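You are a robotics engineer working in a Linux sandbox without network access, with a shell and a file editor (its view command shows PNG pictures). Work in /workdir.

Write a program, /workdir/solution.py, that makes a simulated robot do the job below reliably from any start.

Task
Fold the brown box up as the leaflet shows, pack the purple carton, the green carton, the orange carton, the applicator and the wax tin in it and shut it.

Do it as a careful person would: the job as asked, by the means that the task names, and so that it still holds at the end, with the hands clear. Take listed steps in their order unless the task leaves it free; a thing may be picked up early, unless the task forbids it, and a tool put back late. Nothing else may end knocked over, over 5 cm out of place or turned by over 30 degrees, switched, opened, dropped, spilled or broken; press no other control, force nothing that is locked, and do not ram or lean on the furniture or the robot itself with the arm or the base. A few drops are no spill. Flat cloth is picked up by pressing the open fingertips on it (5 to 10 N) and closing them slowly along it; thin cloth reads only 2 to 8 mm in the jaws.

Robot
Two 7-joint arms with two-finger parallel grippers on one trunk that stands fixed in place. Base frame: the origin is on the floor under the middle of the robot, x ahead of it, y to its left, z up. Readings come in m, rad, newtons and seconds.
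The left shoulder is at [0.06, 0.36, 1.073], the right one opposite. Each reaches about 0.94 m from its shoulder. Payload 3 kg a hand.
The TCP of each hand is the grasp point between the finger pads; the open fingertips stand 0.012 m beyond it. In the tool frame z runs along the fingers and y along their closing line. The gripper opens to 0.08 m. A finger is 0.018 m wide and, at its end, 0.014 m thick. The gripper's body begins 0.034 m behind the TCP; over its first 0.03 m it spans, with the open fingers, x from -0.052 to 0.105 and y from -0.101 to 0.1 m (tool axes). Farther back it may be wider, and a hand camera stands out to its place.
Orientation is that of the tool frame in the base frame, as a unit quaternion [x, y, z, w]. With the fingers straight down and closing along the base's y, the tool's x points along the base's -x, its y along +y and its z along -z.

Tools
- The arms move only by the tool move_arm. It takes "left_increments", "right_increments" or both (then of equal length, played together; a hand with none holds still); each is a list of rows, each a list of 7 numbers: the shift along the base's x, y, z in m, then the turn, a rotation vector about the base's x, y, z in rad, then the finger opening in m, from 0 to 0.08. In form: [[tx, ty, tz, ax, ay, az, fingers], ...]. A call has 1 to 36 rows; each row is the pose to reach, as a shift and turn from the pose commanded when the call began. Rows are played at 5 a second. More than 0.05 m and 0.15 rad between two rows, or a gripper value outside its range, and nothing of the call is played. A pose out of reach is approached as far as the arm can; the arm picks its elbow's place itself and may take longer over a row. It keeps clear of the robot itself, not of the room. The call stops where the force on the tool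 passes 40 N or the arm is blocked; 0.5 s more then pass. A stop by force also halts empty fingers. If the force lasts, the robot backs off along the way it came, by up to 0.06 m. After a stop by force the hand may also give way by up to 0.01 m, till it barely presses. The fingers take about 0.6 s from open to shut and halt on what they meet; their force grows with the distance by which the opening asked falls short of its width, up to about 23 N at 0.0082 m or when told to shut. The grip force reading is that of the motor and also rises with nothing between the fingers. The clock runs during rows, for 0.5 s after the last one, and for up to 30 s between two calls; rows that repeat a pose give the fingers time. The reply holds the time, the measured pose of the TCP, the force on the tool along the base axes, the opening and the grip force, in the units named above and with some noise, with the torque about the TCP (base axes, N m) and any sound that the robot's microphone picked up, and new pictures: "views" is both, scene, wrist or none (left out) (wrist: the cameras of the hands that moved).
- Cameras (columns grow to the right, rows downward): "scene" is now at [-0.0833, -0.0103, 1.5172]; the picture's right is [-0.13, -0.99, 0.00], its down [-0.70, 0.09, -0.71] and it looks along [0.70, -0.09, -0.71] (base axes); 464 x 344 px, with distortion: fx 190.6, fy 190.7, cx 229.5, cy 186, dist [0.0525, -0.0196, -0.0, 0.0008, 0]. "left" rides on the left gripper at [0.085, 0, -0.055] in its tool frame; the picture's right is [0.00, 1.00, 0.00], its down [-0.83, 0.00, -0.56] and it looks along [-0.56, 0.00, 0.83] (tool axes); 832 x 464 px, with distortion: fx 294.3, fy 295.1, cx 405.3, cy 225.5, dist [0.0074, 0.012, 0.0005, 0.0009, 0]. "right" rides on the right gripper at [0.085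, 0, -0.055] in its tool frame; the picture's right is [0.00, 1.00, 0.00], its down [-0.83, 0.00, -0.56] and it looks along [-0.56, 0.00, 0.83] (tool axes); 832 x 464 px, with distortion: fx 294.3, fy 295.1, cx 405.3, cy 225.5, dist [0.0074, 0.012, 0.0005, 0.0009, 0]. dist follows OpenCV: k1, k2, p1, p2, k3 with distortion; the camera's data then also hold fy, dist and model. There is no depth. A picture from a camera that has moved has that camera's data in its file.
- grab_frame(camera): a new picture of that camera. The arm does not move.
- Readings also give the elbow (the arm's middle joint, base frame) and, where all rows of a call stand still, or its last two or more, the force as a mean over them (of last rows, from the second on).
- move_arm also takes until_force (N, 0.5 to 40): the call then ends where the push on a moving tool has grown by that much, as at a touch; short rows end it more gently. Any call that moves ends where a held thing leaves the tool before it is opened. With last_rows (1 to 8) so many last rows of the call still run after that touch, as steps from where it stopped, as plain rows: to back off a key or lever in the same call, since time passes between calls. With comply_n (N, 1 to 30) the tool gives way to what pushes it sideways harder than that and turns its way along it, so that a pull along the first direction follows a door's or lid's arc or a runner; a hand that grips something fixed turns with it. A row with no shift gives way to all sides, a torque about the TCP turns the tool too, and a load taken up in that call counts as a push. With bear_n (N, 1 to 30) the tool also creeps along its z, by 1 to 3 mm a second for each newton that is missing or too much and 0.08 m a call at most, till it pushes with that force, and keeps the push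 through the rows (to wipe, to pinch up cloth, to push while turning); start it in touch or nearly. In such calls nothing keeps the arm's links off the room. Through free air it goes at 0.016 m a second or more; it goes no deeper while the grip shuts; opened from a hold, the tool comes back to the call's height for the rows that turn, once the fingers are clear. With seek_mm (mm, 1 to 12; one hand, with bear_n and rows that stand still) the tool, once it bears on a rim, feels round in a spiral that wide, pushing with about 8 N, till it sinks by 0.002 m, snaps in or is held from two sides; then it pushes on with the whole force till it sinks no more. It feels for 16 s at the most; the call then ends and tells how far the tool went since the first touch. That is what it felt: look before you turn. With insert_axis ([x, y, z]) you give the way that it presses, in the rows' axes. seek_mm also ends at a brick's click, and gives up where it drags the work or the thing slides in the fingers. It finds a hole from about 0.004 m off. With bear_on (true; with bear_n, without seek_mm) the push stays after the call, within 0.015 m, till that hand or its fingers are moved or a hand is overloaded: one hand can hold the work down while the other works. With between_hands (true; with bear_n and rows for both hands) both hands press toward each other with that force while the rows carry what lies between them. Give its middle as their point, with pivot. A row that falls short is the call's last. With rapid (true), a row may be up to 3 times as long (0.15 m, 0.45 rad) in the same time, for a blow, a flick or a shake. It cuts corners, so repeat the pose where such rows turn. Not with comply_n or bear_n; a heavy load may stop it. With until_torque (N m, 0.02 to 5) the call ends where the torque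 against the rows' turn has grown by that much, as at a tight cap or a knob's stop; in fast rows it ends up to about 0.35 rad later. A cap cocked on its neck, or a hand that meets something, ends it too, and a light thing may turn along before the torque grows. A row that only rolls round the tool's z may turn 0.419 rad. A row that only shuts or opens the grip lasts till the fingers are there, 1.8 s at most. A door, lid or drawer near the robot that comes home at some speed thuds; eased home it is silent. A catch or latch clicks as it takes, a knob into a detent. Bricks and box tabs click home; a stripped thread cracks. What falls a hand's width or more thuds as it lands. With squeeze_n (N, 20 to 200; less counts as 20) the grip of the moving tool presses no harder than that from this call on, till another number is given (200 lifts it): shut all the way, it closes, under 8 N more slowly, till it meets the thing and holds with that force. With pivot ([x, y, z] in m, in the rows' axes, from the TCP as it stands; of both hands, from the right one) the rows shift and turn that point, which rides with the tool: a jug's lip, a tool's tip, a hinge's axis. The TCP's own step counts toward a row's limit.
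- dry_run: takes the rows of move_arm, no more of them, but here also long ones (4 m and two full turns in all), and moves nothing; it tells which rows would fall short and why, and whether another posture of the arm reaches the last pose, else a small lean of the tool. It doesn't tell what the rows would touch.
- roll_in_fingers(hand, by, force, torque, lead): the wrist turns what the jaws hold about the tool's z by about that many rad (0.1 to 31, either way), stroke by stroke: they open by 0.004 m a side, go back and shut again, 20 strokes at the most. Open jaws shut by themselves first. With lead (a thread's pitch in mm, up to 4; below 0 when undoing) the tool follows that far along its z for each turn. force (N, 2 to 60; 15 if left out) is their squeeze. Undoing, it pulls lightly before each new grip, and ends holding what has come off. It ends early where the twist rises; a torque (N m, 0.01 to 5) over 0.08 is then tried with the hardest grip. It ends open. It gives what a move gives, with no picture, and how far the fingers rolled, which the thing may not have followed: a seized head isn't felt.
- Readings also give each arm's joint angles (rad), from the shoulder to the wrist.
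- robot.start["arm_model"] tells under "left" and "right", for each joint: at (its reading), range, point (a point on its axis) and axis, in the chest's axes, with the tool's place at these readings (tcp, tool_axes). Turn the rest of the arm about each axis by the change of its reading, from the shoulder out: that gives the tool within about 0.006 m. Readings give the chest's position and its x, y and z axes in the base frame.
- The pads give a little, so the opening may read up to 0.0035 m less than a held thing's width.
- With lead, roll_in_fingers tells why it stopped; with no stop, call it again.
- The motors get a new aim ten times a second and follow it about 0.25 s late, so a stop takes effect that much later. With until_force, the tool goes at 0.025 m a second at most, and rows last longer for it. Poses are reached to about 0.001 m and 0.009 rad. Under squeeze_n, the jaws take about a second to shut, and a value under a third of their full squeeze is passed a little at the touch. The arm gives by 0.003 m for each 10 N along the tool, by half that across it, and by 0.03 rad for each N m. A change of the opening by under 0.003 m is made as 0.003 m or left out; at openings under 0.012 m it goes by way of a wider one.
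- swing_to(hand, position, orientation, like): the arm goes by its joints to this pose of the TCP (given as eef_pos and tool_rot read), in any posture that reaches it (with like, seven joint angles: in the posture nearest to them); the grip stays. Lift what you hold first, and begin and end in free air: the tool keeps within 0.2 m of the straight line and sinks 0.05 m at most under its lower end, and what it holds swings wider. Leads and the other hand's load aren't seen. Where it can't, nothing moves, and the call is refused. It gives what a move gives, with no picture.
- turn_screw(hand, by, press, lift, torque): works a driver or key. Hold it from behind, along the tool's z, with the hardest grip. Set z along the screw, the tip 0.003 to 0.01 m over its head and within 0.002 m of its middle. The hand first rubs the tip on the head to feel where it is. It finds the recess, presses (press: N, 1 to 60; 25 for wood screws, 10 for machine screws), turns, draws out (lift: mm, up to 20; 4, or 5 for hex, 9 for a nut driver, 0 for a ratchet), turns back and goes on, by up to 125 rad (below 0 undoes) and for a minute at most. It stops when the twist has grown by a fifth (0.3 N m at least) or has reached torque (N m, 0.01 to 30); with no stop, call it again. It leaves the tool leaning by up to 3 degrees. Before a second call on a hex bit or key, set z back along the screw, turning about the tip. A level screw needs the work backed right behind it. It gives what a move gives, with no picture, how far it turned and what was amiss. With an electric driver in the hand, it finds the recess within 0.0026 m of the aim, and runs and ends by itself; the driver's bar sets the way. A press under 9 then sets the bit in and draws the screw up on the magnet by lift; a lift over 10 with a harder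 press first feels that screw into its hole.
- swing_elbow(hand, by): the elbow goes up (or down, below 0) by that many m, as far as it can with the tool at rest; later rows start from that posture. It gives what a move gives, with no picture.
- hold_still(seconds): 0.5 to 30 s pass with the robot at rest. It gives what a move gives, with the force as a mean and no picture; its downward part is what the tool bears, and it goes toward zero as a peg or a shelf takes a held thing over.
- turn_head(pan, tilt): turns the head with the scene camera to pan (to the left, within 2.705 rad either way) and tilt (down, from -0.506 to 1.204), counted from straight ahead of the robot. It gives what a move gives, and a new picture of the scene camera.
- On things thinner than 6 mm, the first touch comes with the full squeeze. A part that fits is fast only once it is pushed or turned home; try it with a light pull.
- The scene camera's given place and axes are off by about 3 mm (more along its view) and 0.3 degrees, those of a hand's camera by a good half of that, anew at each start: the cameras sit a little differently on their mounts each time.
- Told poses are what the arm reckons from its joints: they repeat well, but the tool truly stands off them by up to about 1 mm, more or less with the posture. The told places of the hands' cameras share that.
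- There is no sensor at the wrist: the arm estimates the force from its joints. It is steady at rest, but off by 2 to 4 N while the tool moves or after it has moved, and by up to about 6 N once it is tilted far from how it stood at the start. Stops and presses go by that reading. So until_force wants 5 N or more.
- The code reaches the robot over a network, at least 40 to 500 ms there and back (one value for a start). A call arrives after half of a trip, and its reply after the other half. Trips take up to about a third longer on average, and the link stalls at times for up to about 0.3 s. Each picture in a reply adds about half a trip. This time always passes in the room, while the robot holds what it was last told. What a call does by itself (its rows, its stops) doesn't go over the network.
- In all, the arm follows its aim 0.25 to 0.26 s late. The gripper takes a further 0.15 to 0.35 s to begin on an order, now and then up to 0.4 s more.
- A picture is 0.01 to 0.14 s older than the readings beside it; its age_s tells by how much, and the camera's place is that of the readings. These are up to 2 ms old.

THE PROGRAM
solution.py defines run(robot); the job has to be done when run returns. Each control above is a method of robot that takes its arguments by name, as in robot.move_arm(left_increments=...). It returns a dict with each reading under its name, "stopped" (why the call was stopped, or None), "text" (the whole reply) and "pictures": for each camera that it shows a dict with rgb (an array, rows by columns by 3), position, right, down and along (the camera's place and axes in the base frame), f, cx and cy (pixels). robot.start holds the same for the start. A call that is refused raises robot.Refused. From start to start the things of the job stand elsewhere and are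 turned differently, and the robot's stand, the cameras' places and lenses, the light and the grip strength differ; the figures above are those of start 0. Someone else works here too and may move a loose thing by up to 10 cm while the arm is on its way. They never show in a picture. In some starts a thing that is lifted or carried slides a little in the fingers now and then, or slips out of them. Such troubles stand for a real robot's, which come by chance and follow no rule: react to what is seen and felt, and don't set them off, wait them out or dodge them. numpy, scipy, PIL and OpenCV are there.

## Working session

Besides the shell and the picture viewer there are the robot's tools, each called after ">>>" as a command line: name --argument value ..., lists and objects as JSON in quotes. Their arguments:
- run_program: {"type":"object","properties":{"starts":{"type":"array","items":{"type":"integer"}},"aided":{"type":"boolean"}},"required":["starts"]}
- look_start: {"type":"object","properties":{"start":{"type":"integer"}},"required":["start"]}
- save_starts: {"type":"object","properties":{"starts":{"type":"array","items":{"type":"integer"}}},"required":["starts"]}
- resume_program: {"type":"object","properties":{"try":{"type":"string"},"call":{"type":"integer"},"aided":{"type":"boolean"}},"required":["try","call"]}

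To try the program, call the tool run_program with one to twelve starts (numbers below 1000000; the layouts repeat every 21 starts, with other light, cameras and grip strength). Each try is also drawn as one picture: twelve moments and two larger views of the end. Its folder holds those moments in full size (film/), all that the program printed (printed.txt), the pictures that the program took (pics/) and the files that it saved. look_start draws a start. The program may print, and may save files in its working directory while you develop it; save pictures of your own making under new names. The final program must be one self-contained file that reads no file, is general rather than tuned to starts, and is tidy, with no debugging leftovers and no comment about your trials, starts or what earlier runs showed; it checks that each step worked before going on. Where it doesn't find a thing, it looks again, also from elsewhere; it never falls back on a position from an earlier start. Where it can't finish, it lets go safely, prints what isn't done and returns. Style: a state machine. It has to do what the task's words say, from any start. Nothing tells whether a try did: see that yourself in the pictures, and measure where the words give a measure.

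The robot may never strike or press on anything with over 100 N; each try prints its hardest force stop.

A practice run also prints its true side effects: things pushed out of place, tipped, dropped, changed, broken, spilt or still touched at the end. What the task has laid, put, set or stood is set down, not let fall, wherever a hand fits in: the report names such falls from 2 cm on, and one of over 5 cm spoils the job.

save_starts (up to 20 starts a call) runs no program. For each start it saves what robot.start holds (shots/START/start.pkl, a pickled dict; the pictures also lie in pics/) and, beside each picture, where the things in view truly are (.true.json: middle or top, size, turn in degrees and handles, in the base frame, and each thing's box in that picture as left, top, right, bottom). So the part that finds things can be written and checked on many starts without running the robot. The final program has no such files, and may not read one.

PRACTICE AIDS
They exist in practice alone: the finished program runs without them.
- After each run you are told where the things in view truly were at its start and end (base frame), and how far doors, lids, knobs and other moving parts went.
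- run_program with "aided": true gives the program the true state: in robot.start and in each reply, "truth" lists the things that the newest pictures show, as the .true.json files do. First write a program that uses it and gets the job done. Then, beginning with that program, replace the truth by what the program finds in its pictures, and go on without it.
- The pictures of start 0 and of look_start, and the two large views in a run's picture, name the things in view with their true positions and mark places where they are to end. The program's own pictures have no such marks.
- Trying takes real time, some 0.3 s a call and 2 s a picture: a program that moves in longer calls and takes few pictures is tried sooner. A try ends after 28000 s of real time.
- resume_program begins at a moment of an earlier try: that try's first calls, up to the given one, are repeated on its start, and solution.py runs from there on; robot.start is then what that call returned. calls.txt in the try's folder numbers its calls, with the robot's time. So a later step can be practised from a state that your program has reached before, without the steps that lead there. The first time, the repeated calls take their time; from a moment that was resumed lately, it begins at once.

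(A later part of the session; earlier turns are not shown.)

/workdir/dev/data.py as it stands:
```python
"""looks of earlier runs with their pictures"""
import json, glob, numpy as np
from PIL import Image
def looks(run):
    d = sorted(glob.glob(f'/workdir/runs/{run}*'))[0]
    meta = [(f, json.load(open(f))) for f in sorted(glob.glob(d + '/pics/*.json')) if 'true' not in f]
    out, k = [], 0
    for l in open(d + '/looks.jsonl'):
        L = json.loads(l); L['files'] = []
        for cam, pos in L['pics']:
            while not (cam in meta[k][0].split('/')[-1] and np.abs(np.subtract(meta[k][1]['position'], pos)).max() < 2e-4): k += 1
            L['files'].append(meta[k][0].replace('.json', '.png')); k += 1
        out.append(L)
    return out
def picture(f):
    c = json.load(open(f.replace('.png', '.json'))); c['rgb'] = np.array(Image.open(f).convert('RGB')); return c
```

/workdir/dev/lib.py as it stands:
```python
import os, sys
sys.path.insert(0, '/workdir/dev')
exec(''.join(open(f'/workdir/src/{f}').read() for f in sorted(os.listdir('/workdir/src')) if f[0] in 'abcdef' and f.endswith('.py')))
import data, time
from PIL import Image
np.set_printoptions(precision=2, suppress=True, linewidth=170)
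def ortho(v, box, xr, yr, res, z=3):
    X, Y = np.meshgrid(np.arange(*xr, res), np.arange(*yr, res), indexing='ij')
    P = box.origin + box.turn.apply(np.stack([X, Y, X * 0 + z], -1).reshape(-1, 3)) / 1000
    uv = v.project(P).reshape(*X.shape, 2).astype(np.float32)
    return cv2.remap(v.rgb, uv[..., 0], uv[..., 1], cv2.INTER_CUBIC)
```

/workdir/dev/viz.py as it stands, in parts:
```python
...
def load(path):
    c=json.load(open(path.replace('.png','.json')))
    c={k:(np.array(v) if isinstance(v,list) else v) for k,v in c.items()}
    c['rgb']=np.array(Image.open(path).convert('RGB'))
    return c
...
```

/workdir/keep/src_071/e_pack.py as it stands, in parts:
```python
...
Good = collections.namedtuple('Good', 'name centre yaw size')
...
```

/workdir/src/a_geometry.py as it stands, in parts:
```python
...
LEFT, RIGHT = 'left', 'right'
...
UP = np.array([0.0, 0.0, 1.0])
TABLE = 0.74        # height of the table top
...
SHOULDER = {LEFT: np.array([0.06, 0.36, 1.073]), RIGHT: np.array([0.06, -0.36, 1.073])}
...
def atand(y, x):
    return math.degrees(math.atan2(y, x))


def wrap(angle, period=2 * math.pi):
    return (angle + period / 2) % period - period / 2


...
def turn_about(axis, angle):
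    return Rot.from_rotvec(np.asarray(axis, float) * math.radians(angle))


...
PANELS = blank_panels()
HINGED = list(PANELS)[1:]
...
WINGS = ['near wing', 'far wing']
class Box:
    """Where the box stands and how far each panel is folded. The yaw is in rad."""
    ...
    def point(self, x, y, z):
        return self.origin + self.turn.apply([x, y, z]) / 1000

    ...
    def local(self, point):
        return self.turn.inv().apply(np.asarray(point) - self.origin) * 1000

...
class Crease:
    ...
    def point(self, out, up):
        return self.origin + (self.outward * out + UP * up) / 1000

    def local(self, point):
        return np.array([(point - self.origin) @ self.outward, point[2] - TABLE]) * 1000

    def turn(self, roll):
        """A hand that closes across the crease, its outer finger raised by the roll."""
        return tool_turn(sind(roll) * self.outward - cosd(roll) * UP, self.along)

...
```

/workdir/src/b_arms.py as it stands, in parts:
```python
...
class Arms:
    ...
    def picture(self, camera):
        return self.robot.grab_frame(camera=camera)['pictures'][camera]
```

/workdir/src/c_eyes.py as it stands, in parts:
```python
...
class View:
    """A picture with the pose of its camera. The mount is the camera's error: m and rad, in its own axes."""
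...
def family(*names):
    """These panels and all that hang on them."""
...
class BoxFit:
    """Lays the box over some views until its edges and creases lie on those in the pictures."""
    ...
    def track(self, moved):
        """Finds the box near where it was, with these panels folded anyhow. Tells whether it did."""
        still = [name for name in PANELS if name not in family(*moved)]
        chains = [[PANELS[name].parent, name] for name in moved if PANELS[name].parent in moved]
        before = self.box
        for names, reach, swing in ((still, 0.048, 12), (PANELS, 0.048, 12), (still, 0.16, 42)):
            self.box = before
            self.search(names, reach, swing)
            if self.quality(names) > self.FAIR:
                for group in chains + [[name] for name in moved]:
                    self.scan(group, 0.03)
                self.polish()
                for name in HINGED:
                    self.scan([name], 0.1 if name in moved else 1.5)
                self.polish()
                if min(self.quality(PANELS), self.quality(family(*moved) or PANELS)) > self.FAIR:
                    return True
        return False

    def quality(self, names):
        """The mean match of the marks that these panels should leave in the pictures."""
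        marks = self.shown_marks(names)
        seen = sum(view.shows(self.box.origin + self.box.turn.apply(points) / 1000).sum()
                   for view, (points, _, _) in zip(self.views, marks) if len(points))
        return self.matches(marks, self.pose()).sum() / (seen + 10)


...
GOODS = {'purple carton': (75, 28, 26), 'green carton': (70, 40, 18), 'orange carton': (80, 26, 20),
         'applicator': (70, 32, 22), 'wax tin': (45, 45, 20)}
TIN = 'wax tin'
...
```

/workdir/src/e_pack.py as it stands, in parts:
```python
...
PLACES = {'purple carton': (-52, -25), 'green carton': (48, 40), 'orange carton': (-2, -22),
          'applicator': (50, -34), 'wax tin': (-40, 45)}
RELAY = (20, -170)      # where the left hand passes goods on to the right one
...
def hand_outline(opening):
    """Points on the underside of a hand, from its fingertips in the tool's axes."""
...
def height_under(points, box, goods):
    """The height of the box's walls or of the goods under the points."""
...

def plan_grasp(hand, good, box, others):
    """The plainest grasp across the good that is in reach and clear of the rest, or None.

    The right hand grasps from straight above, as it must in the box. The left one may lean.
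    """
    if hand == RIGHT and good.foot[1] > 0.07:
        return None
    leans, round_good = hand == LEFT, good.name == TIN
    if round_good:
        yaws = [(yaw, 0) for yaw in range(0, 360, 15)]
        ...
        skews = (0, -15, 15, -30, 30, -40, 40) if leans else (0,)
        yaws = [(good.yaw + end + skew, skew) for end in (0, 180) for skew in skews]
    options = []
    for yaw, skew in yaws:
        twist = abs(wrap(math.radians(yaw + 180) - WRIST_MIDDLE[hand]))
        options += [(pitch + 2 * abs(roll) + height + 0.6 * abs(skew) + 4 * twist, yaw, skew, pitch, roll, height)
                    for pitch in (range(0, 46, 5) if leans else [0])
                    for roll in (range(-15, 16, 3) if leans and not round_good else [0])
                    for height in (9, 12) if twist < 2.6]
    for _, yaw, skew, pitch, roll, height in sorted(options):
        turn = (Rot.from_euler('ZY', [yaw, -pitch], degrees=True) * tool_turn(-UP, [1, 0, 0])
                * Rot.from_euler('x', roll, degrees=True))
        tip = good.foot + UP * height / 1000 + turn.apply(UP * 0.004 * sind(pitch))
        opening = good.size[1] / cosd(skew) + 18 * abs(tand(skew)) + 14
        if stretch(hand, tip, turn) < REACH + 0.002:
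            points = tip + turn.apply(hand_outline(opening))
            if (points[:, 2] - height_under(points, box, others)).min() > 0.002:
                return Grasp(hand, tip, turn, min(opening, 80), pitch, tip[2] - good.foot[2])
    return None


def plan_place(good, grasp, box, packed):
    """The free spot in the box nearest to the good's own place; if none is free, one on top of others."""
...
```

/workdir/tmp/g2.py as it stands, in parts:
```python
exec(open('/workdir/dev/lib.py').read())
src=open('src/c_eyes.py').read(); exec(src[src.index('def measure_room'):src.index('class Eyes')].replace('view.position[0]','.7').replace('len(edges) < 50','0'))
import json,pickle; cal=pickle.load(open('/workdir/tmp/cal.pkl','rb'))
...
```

```bash
cd /workdir && cat > tmp/v8.py <<'E'
exec(open('/workdir/dev/lib.py').read())
SH=dict(zip(['near side','far side','near front ear','near back ear','far front ear','far back ear','front','ridge','inner','back','lid','flap','near wing','far wing'],'RS LS RFE RBE LFE LBE FW WT IW BW LID FL RW LW'.split()))
for run in sys.argv[1:]:
  for i,l in enumerate(data.looks(run)):
    if l['kind']!='box' or l['true'][3]['back']+l['true'][3]['lid']<120: continue
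    tb=Box(*l['true']); V=[View(data.picture(f),np.array(l['mount'])) for f in l['files']]
    prior=Box(*l['prior']); 
    f=BoxFit(V,prior); ok=f.track(l['moved']); box=f.box; e=tb.local(box.origin)
    ws=[]
    for w in WINGS:
        best=[]
        for a in range(-5,60,3):
            g=BoxFit(V,box); g.box.folds[w]=a; best.append((round(g.quality([w]),2),a))
        ws.append(max(best))
    print(run,i,ok,f"prior {prior.folds['back']:.0f} {prior.folds['lid']:.0f} true {tb.folds['back']:.0f} {tb.folds['lid']:.0f}",f'{e[0]:.1f} {e[1]:.1f} {math.degrees(wrap(box.yaw-tb.yaw)):.1f} q {f.quality(PANELS):.2f} {f.quality(family(*l["moved"])):.2f}',*[f'{SH[n]}={tb.folds[n]:.0f}{box.folds[n]-tb.folds[n]:+.0f}' for n in HINGED if abs(box.folds[n]-tb.folds[n])>2.5],[(float(a),b) for a,b in ws],flush=True)
E
(python3 tmp/v8.py 074_start5 074_start8 074_start3 078 > tmp/a.txt &  python3 tmp/v8.py 074_start12 074_start21 077 > tmp/b.txt; wait); cat tmp/a.txt tmp/b.txt
```

```text
074_start5 85 True prior 90 90 true 90 88 0.6 1.3 -0.3 q 0.98 1.18 WT=91-3 IW=88+3 FL=97-17 RW=88-3 RFE=90+6 LFE=90+4 [(0.5, 49), (0.45, 46)]
074_start5 86 True prior 96 83 true 90 92 0.6 1.0 -0.3 q 0.84 1.05 WT=91-3 IW=88+3 FL=97-7 RW=88-3 RFE=90+7 RBE=90-3 LW=88-45 LFE=90+4 LBE=90-6 [(0.41, 49), (0.41, 40)]
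074_start5 87 True prior 90 90 true 90 92 0.3 1.2 -0.4 q 0.86 1.09 WT=91-3 IW=88+3 FL=97-22 RW=88-3 RFE=90+6 RBE=90-3 LW=88-47 LFE=90+4 LBE=90-6 [(0.6, 49), (0.42, 40)]
074_start5 88 True prior 90 90 true 90 92 0.5 0.7 -0.4 q 0.86 1.01 WT=91-3 IW=88+3 FL=97-20 RW=88-3 RFE=90+5 RBE=90-4 LW=88-47 LFE=90+4 LBE=90-6 [(0.45, 49), (0.35, 40)]
074_start5 89 True prior 90 91 true 90 92 0.2 0.7 -0.3 q 0.82 0.98 WT=91-3 IW=88+3 FL=97-20 RW=88-3 RFE=90+5 RBE=90-4 LW=88-47 LFE=90+5 LBE=90-6 [(0.47, 49), (0.26, 40)]
074_start5 90 True prior 90 91 true 90 92 0.3 0.5 -0.3 q 0.86 1.04 WT=91-3 IW=88+3 FL=97-21 RW=88-3 RFE=90+5 RBE=90-4 LW=88-48 LFE=90+5 LBE=90-6 [(0.46, 49), (0.42, 40)]
074_start5 91 True prior 89 91 true 90 92 0.3 0.4 -0.3 q 0.80 0.97 WT=91-3 IW=88+3 FL=97-20 RW=88-3 RFE=90+5 RBE=90-4 LW=88-47 LFE=90+5 LBE=90-6 [(0.44, 49), (0.3, 40)]
074_start8 79 True prior 90 90 true 90 89 -0.3 0.0 -0.1 q 0.98 1.21 FL=99-18 RW=88-3 RFE=90+5 RBE=90-3 LS=89+3 LFE=90+4 [(0.56, 49), (0.68, 46)]
074_start8 80 True prior 90 87 true 90 92 0.6 -0.5 -0.2 q 0.85 1.10 WT=90+10 FL=99-23 RW=88-4 RFE=90+5 RBE=90-3 LW=88-6 LFE=90+4 LBE=90-3 [(0.4, 43), (0.48, 40)]
074_start8 81 True prior 90 90 true 90 92 0.1 -0.6 0.1 q 0.83 1.06 WT=90+10 FL=99-22 RW=88-3 RFE=90+5 RBE=90-4 LW=88-6 LFE=90+5 LBE=90-4 [(0.4, 40), (0.25, 40)]
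074_start8 82 True prior 89 91 true 90 92 0.3 -1.1 -0.2 q 0.82 1.12 WT=90+10 FL=99-24 RW=88-3 RFE=90+5 RBE=90-4 LW=88-6 LFE=90+5 LBE=90-4 [(0.4, 40), (0.44, 40)]
074_start8 83 True prior 89 91 true 90 92 1.0 -1.4 -0.2 q 0.87 1.20 WT=90+9 FL=99-23 RW=88-3 RFE=90+5 RBE=90-5 LW=88-6 LFE=90+5 LBE=90-4 [(0.37, 40), (0.43, 40)]
074_start8 84 True prior 89 91 true 90 92 0.8 -0.1 -0.1 q 0.84 1.07 WT=90+9 FL=99-23 RW=88-11 RFE=90+5 RBE=90-4 LW=88-6 LFE=90+5 LBE=90-3 [(0.38, 52), (0.47, 40)]
074_start8 85 True prior 89 91 true 90 92 0.7 -0.2 -0.1 q 0.86 1.11 WT=90+9 FL=99-23 RW=88-11 RFE=90+5 RBE=90-4 LW=88-6 LFE=90+5 LBE=90-4 [(0.37, 28), (0.5, 40)]
074_start3 70 False prior 90 90 true 90 75 0.5 -2.3 0.1 q 0.21 0.02 WT=91-5 IW=88+5 LID=75+15 FL=95-5 RFE=90+7 LFE=90+6 [(0.14, -5), (0.05, 1)]
074_start3 71 False prior 90 90 true 90 75 1.9 51.7 -0.3 q 0.14 -0.11 WT=91-5 IW=88+5 LID=75+15 FL=95-5 RFE=90+7 LFE=90+6 [(0.2, 40), (0.07, 19)]
074_start3 72 False prior 90 90 true 90 75 0.5 -2.1 -0.2 q 0.18 -0.06 WT=91-5 IW=88+5 LID=75+15 FL=95-5 RFE=90+7 LFE=90+6 [(0.16, 55), (0.02, 25)]
074_start3 73 False prior 90 90 true 90 75 133.8 93.5 -3.1 q 0.15 0.10 WT=91-5 IW=88+5 LID=75+15 FL=95-5 RFE=90+7 LFE=90+6 [(0.15, 43), (0.05, 22)]
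074_start3 74 False prior 90 90 true 90 75 0.8 -2.2 -0.5 q 0.20 -0.08 WT=91-5 IW=88+5 LID=75+15 FL=95-5 RFE=90+7 LFE=90+6 [(0.22, 52), (0.01, 1)]
074_start3 75 False prior 90 90 true 90 75 134.8 93.1 -3.4 q 0.14 0.07 WT=91-5 IW=88+5 LID=75+15 FL=95-5 RFE=90+7 LFE=90+6 [(0.21, 31), (0.07, 22)]
074_start3 76 False prior 90 90 true 90 75 0.9 -2.6 -0.2 q 0.15 -0.14 WT=91-5 IW=88+5 LID=75+15 FL=95-5 RFE=90+7 LFE=90+6 [(0.15, 55), (0.02, -2)]
074_start3 77 False prior 90 90 true 90 75 91.3 25.1 -2.5 q 0.09 -0.06 WT=91-5 IW=88+5 LID=75+15 FL=95-5 RFE=90+7 LFE=90+6 [(0.15, 34), (0.09, 49)]
074_start3 78 False prior 90 90 true 90 75 0.9 -2.4 -0.1 q 0.17 -0.04 WT=91-5 IW=88+5 LID=75+15 FL=95-5 RFE=90+7 LFE=90+6 [(0.2, 52), (0.01, 19)]
074_start3 79 False prior 90 90 true 90 75 129.1 24.8 -3.8 q 0.10 -0.03 WT=91-5 IW=88+5 LID=75+15 FL=95-5 RFE=90+7 LFE=90+6 [(0.19, 28), (0.13, 1)]
074_start3 80 False prior 90 90 true 90 75 0.9 -2.4 -0.2 q 0.17 -0.14 WT=91-5 IW=88+5 LID=75+15 FL=95-5 RFE=90+7 LFE=90+6 [(0.19, 55), (0.04, 1)]
074_start3 81 False prior 90 90 true 90 75 134.5 93.6 -3.0 q 0.14 0.06 WT=91-5 IW=88+5 LID=75+15 FL=95-5 RFE=90+7 LFE=90+6 [(0.2, 31), (0.07, 22)]
074_start3 82 False prior 90 90 true 90 75 1.1 -2.0 -0.3 q 0.19 -0.09 WT=91-5 IW=88+5 LID=75+15 FL=95-5 RFE=90+7 LFE=90+6 [(0.25, 52), (0.01, -2)]
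074_start3 83 False prior 90 90 true 90 75 96.1 95.9 -3.5 q 0.13 0.05 WT=91-5 IW=88+5 LID=75+15 FL=95-5 RFE=90+7 LFE=90+6 [(0.34, 34), (0.1, 55)]
078 0 True prior 90 76 true 90 75 0.3 -0.1 -0.0 q 0.93 1.13 WT=91-5 IW=88+5 RW=88-5 RFE=90+7 RBE=90-3 LFE=90+6 [(0.36, 40), (0.24, 43)]
078 1 True prior 90 90 true 90 91 0.6 -1.3 0.2 q 0.85 1.32 WT=91+6 IW=88+5 FL=95-17 RW=88-5 RFE=90+7 RBE=90-4 LFE=90+6 LBE=90-3 [(0.47, 43), (0.46, 40)]
078 2 True prior 90 90 true 90 91 1.0 -0.6 0.2 q 0.76 1.11 WT=91+17 IW=88+5 RW=88-8 RFE=90+7 RBE=90-4 LW=88-4 LFE=90+6 LBE=90-3 [(0.37, 40), (0.37, 46)]
074_start12 83 False prior 90 90 true 90 74 28.6 59.8 -1.3 q 0.10 0.05 LID=74+16 FL=94-4 RFE=90+6 LFE=90+4 [(0.15, 28), (0.18, 34)]
074_start12 84 False prior 90 90 true 90 74 93.0 54.2 0.0 q 0.13 0.03 LID=74+16 FL=94-4 RFE=90+6 LFE=90+4 [(0.15, 16), (0.08, 52)]
074_start12 85 False prior 90 90 true 90 74 1.5 36.4 -0.2 q 0.09 -0.01 LID=74+16 FL=94-4 RFE=90+6 LFE=90+4 [(0.07, 43), (0.04, 25)]
074_start12 86 False prior 90 90 true 90 74 75.7 -110.2 -4.4 q 0.15 0.01 LID=74+16 FL=94-4 RFE=90+6 LFE=90+4 [(0.06, 1), (0.02, 19)]
074_start12 87 False prior 90 90 true 90 74 28.4 59.4 -1.6 q 0.09 0.02 LID=74+16 FL=94-4 RFE=90+6 LFE=90+4 [(0.17, 7), (0.22, 34)]
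074_start12 88 False prior 90 90 true 90 74 93.7 54.3 -0.1 q 0.13 -0.01 LID=74+16 FL=94-4 RFE=90+6 LFE=90+4 [(0.22, 4), (0.08, 43)]
074_start12 89 False prior 90 90 true 90 74 0.3 37.7 -0.0 q 0.10 -0.03 LID=74+16 FL=94-4 RFE=90+6 LFE=90+4 [(0.1, -2), (0.04, 52)]
074_start12 90 False prior 90 90 true 90 74 93.2 54.3 0.3 q 0.14 0.02 LID=74+16 FL=94-4 RFE=90+6 LFE=90+4 [(0.19, -2), (0.06, 4)]
074_start12 91 False prior 90 90 true 90 74 3.3 102.8 -0.5 q 0.10 -0.07 LID=74+16 FL=94-4 RFE=90+6 LFE=90+4 [(0.14, 31), (0.04, 22)]
074_start12 92 False prior 90 90 true 90 74 91.2 54.0 -0.2 q 0.09 -0.03 LID=74+16 FL=94-4 RFE=90+6 LFE=90+4 [(0.11, 58), (0.09, 4)]
074_start12 93 False prior 90 90 true 90 74 -0.5 -8.2 1.4 q 0.11 0.05 LID=74+16 FL=94-4 RFE=90+6 LFE=90+4 [(0.03, 10), (0.11, 52)]
074_start12 94 False prior 90 90 true 90 74 4.7 97.0 -0.0 q 0.12 -0.11 LID=74+16 FL=94-4 RFE=90+6 LFE=90+4 [(0.1, 28), (0.11, 25)]
074_start12 95 False prior 90 90 true 90 74 0.9 -9.8 0.1 q 0.12 -0.01 LID=74+16 FL=94-4 RFE=90+6 LFE=90+4 [(0.11, 16), (0.09, 25)]
074_start12 96 False prior 90 90 true 90 74 32.2 96.0 -1.7 q 0.12 0.02 LID=74+16 FL=94-4 RFE=90+6 LFE=90+4 [(0.17, -2), (0.02, 40)]
074_start21 79 False prior 90 90 true 90 75 1.2 -2.1 -0.2 q 0.23 0.09 IW=87+3 LID=75+15 FL=95-5 RFE=90+8 LFE=90+5 [(0.17, 10), (0.05, 55)]
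074_start21 80 False prior 90 90 true 90 75 1.8 -76.9 1.1 q 0.14 -0.05 IW=87+3 LID=75+15 FL=95-5 RFE=90+8 LFE=90+5 [(0.09, 7), (0.02, 19)]
074_start21 81 False prior 90 90 true 90 75 1.4 -2.3 -0.2 q 0.19 0.01 IW=87+3 LID=75+15 FL=95-5 RFE=90+8 LFE=90+5 [(0.15, 7), (0.05, 22)]
074_start21 82 False prior 90 90 true 90 75 2.6 -76.5 1.6 q 0.13 -0.14 IW=87+3 LID=75+15 FL=95-5 RFE=90+8 LFE=90+5 [(0.08, 10), (0.06, 16)]
074_start21 83 False prior 90 90 true 90 75 1.2 -2.1 -0.1 q 0.20 0.01 IW=87+3 LID=75+15 FL=95-5 RFE=90+8 LFE=90+5 [(0.13, 13), (0.05, 22)]
074_start21 84 False prior 90 90 true 90 75 131.6 42.6 -3.7 q 0.11 0.03 IW=87+3 LID=75+15 FL=95-5 RFE=90+8 LFE=90+5 [(0.23, 7), (0.09, 46)]
074_start21 85 False prior 90 90 true 90 75 1.4 -2.3 -0.3 q 0.21 0.02 IW=87+3 LID=75+15 FL=95-5 RFE=90+8 LFE=90+5 [(0.17, 7), (0.07, 13)]
074_start21 86 False prior 90 90 true 90 75 2.3 -76.5 1.7 q 0.12 -0.08 IW=87+3 LID=75+15 FL=95-5 RFE=90+8 LFE=90+5 [(0.11, 1), (0.05, 19)]
074_start21 87 False prior 90 90 true 90 75 1.3 -2.5 -0.0 q 0.20 -0.01 IW=87+3 LID=75+15 FL=95-5 RFE=90+8 LFE=90+5 [(0.13, -5), (0.02, 22)]
074_start21 88 False prior 90 90 true 90 75 132.8 67.0 -2.5 q 0.13 -0.00 IW=87+3 LID=75+15 FL=95-5 RFE=90+8 LFE=90+5 [(0.18, 28), (0.03, 31)]
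074_start21 89 False prior 90 90 true 90 75 0.9 -2.0 -0.2 q 0.23 0.10 IW=87+3 LID=75+15 FL=95-5 RFE=90+8 LFE=90+5 [(0.23, 1), (0.11, 55)]
074_start21 90 False prior 90 90 true 90 75 95.5 108.9 -1.7 q 0.13 0.09 IW=87+3 LID=75+15 FL=95-5 RFE=90+8 LFE=90+5 [(0.17, 1), (0.05, 52)]
074_start21 91 False prior 90 90 true 90 75 1.2 -2.9 -0.3 q 0.18 -0.04 IW=87+3 LID=75+15 FL=95-5 RFE=90+8 LFE=90+5 [(0.08, 25), (0.05, 4)]
074_start21 92 False prior 90 90 true 90 75 2.4 -75.9 1.8 q 0.10 -0.14 IW=87+3 LID=75+15 FL=95-5 RFE=90+8 LFE=90+5 [(0.14, 4), (0.03, 10)]
077 0 True prior 90 76 true 90 75 0.9 -1.0 -0.2 q 0.76 1.00 WT=91-5 IW=88+5 RW=88-5 RFE=90+7 LFE=90+6 [(0.23, 58), (0.25, 43)]
077 1 True prior 90 72 true 90 75 1.0 -1.3 0.0 q 0.90 1.00 FW=90+6 WT=91+9 IW=88+5 LID=75-3 RFE=90+7 RBE=90-4 LFE=90+6 [(0.2, 58), (0.29, 46)]
077 2 True prior 90 73 true 90 76 -0.1 -1.7 0.2 q 0.85 0.78 WT=91+18 IW=88+5 RW=88-5 RFE=90+7 RBE=90-5 LW=88-10 LFE=90+6 [(0.37, 31), (0.3, 43)]
077 3 True prior 90 73 true 90 84 3.1 -1.2 0.2 q 0.97 1.05 WT=91+18 IW=88+5 LID=84-10 RFE=90+6 RBE=90-4 LW=88-8 LFE=90+6 [(0.19, 58), (0.35, 58)]
077 4 True prior 90 74 true 90 92 0.9 -2.1 0.1 q 0.93 1.32 WT=91+4 IW=88+5 FL=95-18 RFE=90+7 RBE=90-4 LW=88-8 LFE=90+6 LBE=90-5 [(0.42, 43), (0.46, 46)]
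```

```bash
cd /workdir && python3 - <<'E'
p='src/c_eyes.py'; s=open(p).read()
old="""        for names, reach, swing in ((still, 0.048, 12), (PANELS, 0.048, 12), (still, 0.16, 42)):
            self.box = before
"""
new="""        ajar = [(PANELS, 0.024, 6, gape) for gape in (8, 16, 26) if 'lid' in moved]
        for names, reach, swing, gape in ((still, 0.048, 12, 0), (PANELS, 0.048, 12, 0), *ajar, (still, 0.16, 42, 0)):
            self.box = Box(*before.origin[:2], before.yaw, {**before.folds, 'lid': before.folds['lid'] - gape})
"""
assert old in s; s=s.replace(old,new); open(p,'w').write(s)
E
sed -i 's/if l\[.kind.\]!=.box. or/if i%3 or l["kind"]!="box" or/' tmp/v8.py
(python3 tmp/v8.py 074_start3 074_start21 > tmp/a.txt &  python3 tmp/v8.py 074_start12  > tmp/b.txt; wait); cat tmp/a.txt tmp/b.txt | cut -c1-150; cat tmp/p1.py; python3 -c "
import json
print([t for t in json.load(open('/workdir/shots/0/pics/000_scene.true.json')) if 'tray' in t['name'] or 'tin' in t['name']])" || ls shots/0 shots/0/pics
```

```text
074_start3 72 True prior 90 90 true 90 75 0.9 -0.5 -0.1 q 0.91 0.99 WT=91-20 IW=88+5 LID=75+4 FL=95-5 RW=88-5 RFE=90+7 RBE=90-3 LFE=90+5 LBE=90-3 [(0.
074_start3 75 True prior 90 90 true 90 75 0.9 -1.0 0.3 q 0.51 0.68 WT=91-5 IW=88+5 LID=75+7 FL=95-5 RW=88-4 RFE=90+7 LFE=90+6 LBE=90-4 [(0.33, 52), (0
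074_start3 78 True prior 90 90 true 90 75 0.3 -0.6 0.1 q 0.77 1.02 WT=91-5 IW=88+5 LID=75+3 FL=95-5 RW=88-4 RFE=90+7 RBE=90-3 LFE=90+6 LBE=90-3 [(0.43
074_start3 81 True prior 90 90 true 90 75 1.0 -1.1 0.5 q 0.51 0.69 WT=91-5 IW=88+5 LID=75+7 FL=95-5 RW=88-4 RFE=90+7 RBE=90-3 LFE=90+6 [(0.34, 55), (0
074_start21 81 True prior 90 90 true 90 75 1.4 -1.3 0.1 q 0.84 1.16 IW=87+3 LID=75+4 FL=95-5 RW=88-4 RFE=90+8 RBE=90-4 LW=88-11 LFE=90+4 LBE=90-3 [(0.
074_start21 84 True prior 90 90 true 90 75 1.6 -1.4 0.2 q 0.57 0.68 IW=87+3 LID=75+7 FL=95-5 RW=88-5 RFE=90+8 RBE=90-4 LW=88-7 LFE=90+5 [(0.23, 58), (
074_start21 87 False prior 90 90 true 90 75 1.3 -2.5 -0.0 q 0.20 -0.01 IW=87+3 LID=75+15 FL=95-5 RFE=90+8 LFE=90+5 [(0.13, -5), (0.02, 22)]
074_start21 90 True prior 90 90 true 90 75 1.9 -1.1 0.2 q 0.55 0.71 IW=87+3 LID=75+7 FL=95-5 RW=88-5 RFE=90+8 RBE=90-4 LFE=90+5 [(0.25, 55), (0.18, 22
074_start12 84 True prior 90 90 true 90 74 1.2 -1.1 -0.2 q 0.57 0.70 LID=74+8 FL=94-4 RW=88-5 RFE=90+6 LFE=90+4 LBE=90-7 [(0.19, -2), (0.09, 31)]
074_start12 87 True prior 90 90 true 90 74 0.9 -0.9 -0.3 q 0.92 1.17 FW=90-4 LID=74+3 FL=94-4 RW=88-6 RFE=90+6 RBE=90-3 LFE=90+4 LBE=90-6 [(0.47, 52),
074_start12 90 True prior 90 90 true 90 74 2.2 -1.2 -0.1 q 0.57 0.71 FW=90-10 LID=74+8 FL=94-4 RW=88-5 RFE=90+6 LFE=90+4 LBE=90-6 [(0.22, 52), (0.09, 
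074_start12 93 True prior 90 90 true 90 74 0.9 -0.7 -0.3 q 0.90 1.11 FW=90-4 LID=74+3 FL=94-4 RW=88-6 RFE=90+4 RBE=90-3 LW=88-10 LBE=90-6 [(0.41, 55),
074_start12 96 True prior 90 90 true 90 74 1.0 -1.1 -0.3 q 0.57 0.76 LID=74+8 FL=94-4 RS=90-4 RW=88-6 RFE=90+6 RBE=90-4 LFE=90+4 LBE=90-4 [(0.21, 58),
exec(open('/workdir/dev/lib.py').read())
import json
# planner check: grasp plans for every layout, and the places in the box in any order
for i in range(20):
    t=json.load(open(f'shots/{i}/pics/000_left.true.json')); t=t if isinstance(t,list) else t['things']; T={x['name']:x for x in t}
    goods=[Good(n,np.array(T[n]['centre'])-UP*GOODS[n][2]/2000,T[n]['yaw'],GOODS[n]) for n in GOODS]
    box=Box(.668 if i in(3,4,7) else .628,min(-.19,min(g.foot[1] for g in goods)-.27),math.pi); packed=[]; out=[]; t0=time.time()
    while goods:
        goods.sort(key=lambda g:np.linalg.norm(g.foot-box.point(*RELAY,0)))
        for h,g in [(h,g) for h in (RIGHT,LEFT) for g in goods]:
            gr=plan_grasp(h,g,box,[o for o in goods if o is not g]+packed)
            if gr: break
        else: out.append('STUCK '+goods[0].name); break
        goods=[o for o in goods if o is not g]
        foot,_=plan_place(g,gr._replace(height=.009),box,packed); packed.append(Good(g.name,foot,90,g.size))
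        d=(box.local(foot)-[*PLACES[g.name],3]).round()
        out.append(f"{g.name[:3]} {h[0]}{gr.pitch}"+(f' {d}' if np.abs(d).max()>0 else ''))
    print(i,out,f'{time.time()-t0:.1f}s')
shots/0:
pics
start.pkl

shots/0/pics:
000_left.json
000_left.png
000_left.true.json
000_right.json
000_right.png
000_right.true.json
000_scene.json
000_scene.png
000_scene.true.jsonTraceback (most recent call last):
  File "<string>", line 3, in <module>
    print([t for t in json.load(open('/workdir/shots/0/pics/000_scene.true.json')) if 'tray' in t['name'] or 'tin' in t['name']])
                                                                                                ~^^^^^^^^
TypeError: string indices must be integers, not 'str'
```

```bash
cd /workdir && sed -i 's/for gape in (8, 16, 26)/for gape in (16, 26, 8)/' src/c_eyes.py && cat > tmp/t1.py <<'E'
exec(open('/workdir/dev/lib.py').read())
import json
for i in range(20):
    t=json.load(open(f'shots/{i}/pics/000_left.true.json'))['things']; T={x['name']:x for x in t}; tr=T['blue goods tray']
    if i==0: print(tr)
    R=turn_about(UP,tr['yaw']); out=[]
    for n in GOODS:
        l=R.inv().apply(np.array(T[n]['centre'])-tr['centre'])*1000; r=np.linalg.norm((np.array(T[n]['centre'])-SHOULDER[LEFT])[:2])
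        out.append(f"{n[:3]} {l[0]:4.0f},{l[1]:4.0f} y{wrap(T[n]['yaw']-tr['yaw'],180):4.0f} r{r:.2f}")
    print(i,np.round(tr['centre'][:2],2),round(tr['yaw']),*out,sep=' | ')
E
python3 tmp/t1.py
```

```text
{'name': 'blue goods tray', 'centre': [0.757, 0.136, 0.744], 'size': [0.13, 0.32, 0.009], 'yaw': 68.0, 'tilt': 0, 'foot_top_z': [0.74, 0.749], 'box': [275, 100, 410, 296]}
0 | [0.76 0.14] | 68 | pur   -1,-126 y   0 r0.86 | gre   -0, -61 y   0 r0.79 | ora   -1,   4 y   0 r0.73 | app    1,  63 y   0 r0.67 | wax    0, 127 y   0 r0.61
1 | [0.71 0.1 ] | -87 | pur    1,-125 y   0 r0.59 | gre    1, -60 y   0 r0.65 | ora    0,   4 y   0 r0.71 | app    0,  63 y   0 r0.76 | wax   -0, 128 y   0 r0.82
2 | [0.74 0.16] | -107 | pur   -1,-126 y   0 r0.58 | gre   -0, -61 y   0 r0.64 | ora    0,   3 y   0 r0.71 | app   -0,  63 y   0 r0.77 | wax    1, 128 y   0 r0.83
3 | [0.76 0.08] | 130 | pur    1,-125 y   0 r0.81 | gre    1, -60 y   0 r0.78 | ora   -0,   4 y   0 r0.75 | app   -1,  63 y   0 r0.72 | wax   -1, 128 y   0 r0.70
4 | [0.76 0.04] | -91 | pur    1,-125 y   0 r0.65 | gre    0, -60 y   0 r0.71 | ora   -0,   4 y   0 r0.77 | app   -1,  63 y   0 r0.82 | wax   -1, 128 y   0 r0.89
5 | [0.75 0.02] | -76 | pur    1,-125 y   0 r0.68 | gre    1, -60 y   0 r0.72 | ora   -0,   4 y   0 r0.77 | app    0,  63 y   0 r0.82 | wax   -0, 128 y   0 r0.87
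6 | [0.73 0.18] | 107 | pur    0,-126 y   0 r0.80 | gre    0, -61 y   0 r0.74 | ora    0,   4 y   0 r0.69 | app    0,  63 y   0 r0.64 | wax    0, 127 y   0 r0.59
7 | [0.76 0.17] | 58 | pur    0,-125 y   0 r0.84 | gre    1, -60 y   0 r0.78 | ora    1,   4 y   0 r0.72 | app    1,  63 y   0 r0.66 | wax    1, 128 y   0 r0.60Traceback (most recent call last):
  File "/workdir/tmp/t1.py", line 4, in <module>
    t=json.load(open(f'shots/{i}/pics/000_left.true.json'))['things']; T={x['name']:x for x in t}; tr=T['blue goods tray']
                                                                                                      ~^^^^^^^^^^^^^^^^^^^
KeyError: 'blue goods tray'
```

```bash
cd /workdir && python3 - <<'E'
p='src/e_pack.py'; s=open(p).read()
old='''def plan_grasp(hand, good, box, others):
'''
new='''def tray_rim(tray):
    """The four sides of the tray's rim, with a margin, as things to keep clear of."""
    corners = cv2.boxPoints(cv2.minAreaRect(np.float32(tray)))
    return [Good('rim', np.array([*(a + b) / 2, TABLE]), atand(*(b - a)[::-1]), (1000 * np.linalg.norm(b - a), 18, 9))
            for a, b in zip(corners, np.roll(corners, 1, 0))]


def plan_grasp(hand, good, box, others):
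'''
s=s.replace(old,new)
old='''                    for height in (9, 12) if twist < 2.6]'''
new='''                    for height in range(9, good.size[2] - 4, 3) if twist < 2.6]'''
assert old in s; s=s.replace(old,new)
old='''            points = tip + turn.apply(hand_outline(opening))
            if (points[:, 2] - height_under(points, box, others)).min() > 0.002:
'''
new='''            points = tip + turn.apply(np.vstack([hand_outline(opening), hand_outline(good.size[1])]))
            if (points[:, 2] - np.maximum(height_under(points, box, others), good.foot[2])).min() > 0.002:
'''
assert old in s; s=s.replace(old,new)
open(p,'w').write(s)
E
cat > tmp/p1.py <<'E'
exec(open('/workdir/dev/lib.py').read())
import json
for i in range(20):
    T={}
    for cam in ('scene','right','left'):
        T.update({x['name']:x for x in json.load(open(f'shots/{i}/pics/000_{cam}.true.json'))['things']})
    tr=[v for k,v in T.items() if 'tray' in k][0]
    rim=tray_rim(turn_about(UP,tr['yaw']).apply([[a*tr['size'][0]/2,b*tr['size'][1]/2,0] for a in(-1,1) for b in(-1,1)])[:,:2]+tr['centre'][:2])
    goods=[Good(n,np.array(T[n]['centre'])-UP*GOODS[n][2]/2000,T[n]['yaw'],GOODS[n]) for n in GOODS]
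    box=Box(.668 if i in(3,4,7) else .628,min(-.19,min(g.foot[1] for g in goods)-.27),math.pi); packed=[]; out=[]; t0=time.time()
    while goods:
        goods.sort(key=lambda g:np.linalg.norm(g.foot-box.point(*RELAY,0)))
        for h,g in [(h,g) for h in (RIGHT,LEFT) for g in goods]:
            gr=plan_grasp(h,g,box,[o for o in goods if o is not g]+packed+rim)
            if gr: break
        else: out.append('STUCK '+goods[0].name); break
        goods=[o for o in goods if o is not g]
        foot,_=plan_place(g,gr._replace(height=.009),box,packed); packed.append(Good(g.name,foot,90,g.size))
        d=(box.local(foot)-[*PLACES[g.name],3]).round()
        y=gr.turn.apply([0,1,0]); sk=wrap(atand(y[1],y[0])-90-g.yaw,180)*(g.name!=TIN)
        out.append(f"{g.name[:3]} {h[0]}"+(f"p{gr.pitch} h{gr.height*1000:.0f} r{math.degrees(math.asin(y[2])):.0f} s{sk:.0f}" if gr.pitch or abs(sk)>1 or abs(y[2])>.01 or gr.height>.0091 else '')+(f' {d}' if np.abs(d).max()>0 else ''))
    print(i,tr['name'],out,f'{time.time()-t0:.1f}s')
E
python3 tmp/p1.py
```

```text
0 blue goods tray ['app l', 'wax l', 'ora l', 'gre l', 'pur lp30 h10 r3 s-42'] 0.4s
1 blue goods tray ['pur l', 'gre l', 'ora l', 'app l', 'wax lp10 h8 r0 s-0'] 0.1s
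2 blue goods tray ['gre l', 'pur l', 'ora l', 'app l', 'wax lp15 h8 r0 s-0'] 0.1s
3 blue goods tray ['wax r', 'app r', 'ora l', 'gre l', 'pur lp5 h9 r-3 s0'] 0.1s
4 blue goods tray ['pur r', 'gre r', 'ora l', 'app lp0 h12 r12 s0', 'wax lp40 h10 r0 s-0'] 0.2s
5 blue goods tray ['pur r', 'gre r', 'ora r', 'app lp0 h9 r9 s0', 'wax lp30 h7 r0 s0'] 0.2s
6 blue goods tray ['wax l', 'app l', 'ora l', 'gre l', 'pur lp0 h9 r3 s0'] 0.1s
7 blue goods tray ['ora l', 'gre l', 'app l', 'pur lp0 h12 r15 s0', 'wax l'] 0.2sTraceback (most recent call last):
  File "/workdir/tmp/p1.py", line 7, in <module>
    tr=[v for k,v in T.items() if 'tray' in k][0]
       ~~~~~~~~~~~~~~~~~~~~~~~~~~~~~~~~~~~~~~~^^^
IndexError: list index out of range
```

```bash
cd /workdir && python3 - <<'E'
import json
for i in (0,8,9,10,11,12,13,14,15,16,17,18,19):
    T={}
    for cam in ('scene','right','left'):
        T.update({x['name']:x for x in json.load(open(f'shots/{i}/pics/000_{cam}.true.json'))['things']})
    print(i,[(k,v.get('size')) for k,v in T.items() if 'brown box' not in k and 'carton' not in k and k not in('applicator','wax tin')])
E
```

```text
0 [('blue goods tray', [0.13, 0.32, 0.009])]
8 []
9 [('blue goods tray', [0.13, 0.32, 0.009])]
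10 [('blue goods tray', [0.13, 0.32, 0.009])]
11 [('blue goods tray', [0.13, 0.32, 0.009])]
12 []
13 []
14 [('blue goods tray', [0.13, 0.32, 0.009])]
15 [('blue goods tray', [0.13, 0.32, 0.009])]
16 [('blue goods tray', [0.13, 0.32, 0.009])]
17 [('blue goods tray', [0.13, 0.32, 0.009])]
18 [('blue goods tray', [0.13, 0.32, 0.009])]
19 [('blue goods tray', [0.13, 0.32, 0.009])]
```

```bash
cd /workdir && python3 - <<'E'
s=open('tmp/p1.py').read()
s=s.replace("tr=[v for k,v in T.items() if 'tray' in k][0]","tr={'name':'','centre':(np.array(T['purple carton']['centre'])+T[TIN]['centre'])/2,'yaw':T['purple carton']['yaw'],'size':[.13,.32]}")
open('tmp/p1.py','w').write(s)
E
python3 tmp/p1.py; grep room runs/074*/log.txt
```

```text
0  ['app l', 'wax l', 'ora l', 'gre l', 'pur lp30 h10 r3 s-42'] 0.4s
1  ['pur l', 'gre l', 'ora l', 'app l', 'wax lp10 h8 r0 s-0'] 0.1s
2  ['gre l', 'pur l', 'ora l', 'app l', 'wax lp15 h8 r0 s-0'] 0.1s
3  ['wax r', 'app r', 'ora l', 'gre l', 'pur lp5 h9 r-3 s0'] 0.1s
4  ['pur r', 'gre r', 'ora l', 'app lp0 h12 r12 s0', 'wax lp40 h10 r0 s-0'] 0.2s
5  ['pur r', 'gre r', 'ora r', 'app lp0 h9 r9 s0', 'wax lp30 h7 r0 s0'] 0.2s
6  ['wax l', 'app l', 'ora l', 'gre l', 'pur lp0 h9 r3 s0'] 0.1s
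7  ['ora l', 'gre l', 'app l', 'pur lp0 h12 r15 s0', 'wax l'] 0.2s
8  ['pur l', 'gre l', 'ora l', 'app lp0 h9 r9 s0', 'wax lp40 h10 r0 s-0'] 0.2s
9  ['pur r', 'gre l', 'ora l', 'app l', 'wax lp10 h8 r0 s0'] 0.1s
10  ['pur l', 'gre l', 'ora l', 'app lp0 h12 r12 s0', 'wax lp40 h10 r0 s0'] 0.2s
11  ['gre l', 'ora l', 'pur l', 'app l', 'wax lp5 h9 r0 s-0'] 0.1s
12  ['pur l', 'gre l', 'ora l', 'app l', 'wax l'] 0.1s
13  ['ora l', 'gre l', 'app l', 'pur l', 'wax l'] 0.1s
14  ['pur l', 'gre l', 'ora l', 'app l', 'wax lp20 h8 r0 s-0'] 0.1s
15  ['pur r', 'gre r', 'ora l', 'app l', 'wax lp10 h8 r0 s0'] 0.1s
16  ['pur l', 'gre l', 'ora l', 'app l', 'wax lp10 h8 r0 s-0'] 0.1s
17  ['pur l', 'gre l', 'ora l', 'app l', 'wax lp10 h8 r0 s-0'] 0.1s
18  ['pur l', 'gre l', 'ora l', 'app l', 'wax lp5 h9 r-0 s-0'] 0.1s
19  ['pur l', 'gre l', 'ora l', 'app l', 'wax l'] 0.1s
runs/074_start1/log.txt:   37 room edge 0.518 tray [0.55  0.024] [0.884 0.176] towel -0.628 mount [ 1.7  1.8 -1.5  0.8  1.6  0.1] (0.669,-0.231,-20.2) 
runs/074_start12/log.txt:   39 room edge 0.520 tray [0.55 0.17] [0.876 0.312] towel -0.524 mount [-0.9  0.9 -1.6 -2.   3.1  0.9] (0.677,-0.055,+2.0) 
runs/074_start21/log.txt:   37 room edge 0.518 tray [0.588 0.018] [0.932 0.254] towel -0.676 mount [ 1.   0.1 -0.5 -0.2 -1.6  0.7] (0.701,-0.222,-4.0) 
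runs/074_start3/log.txt:   39 room edge 0.570 tray [ 0.596 -0.066] [0.92  0.242] towel -0.676 mount [2.6 0.9 0.3 0.3 0.5 2.3] (0.728,-0.316,+7.0) 
runs/074_start3/log.txt: 1637    lost SETBACK no room to set the purple carton down
runs/074_start5/log.txt:   39 room edge 0.520 tray [ 0.578 -0.084] [0.92  0.128] towel -0.676 mount [-1.6 -0.4 -2.  -1.7  1.7  0. ] (0.728,-0.324,-9.6) 
runs/074_start8/log.txt:   41 room edge 0.518 tray [0.646 0.158] [0.982 0.332] towel -0.526 mount [ 0.7  0.7 -0.3 -0.1 -3.5  3. ] (0.679,-0.132,-8.9) 
```

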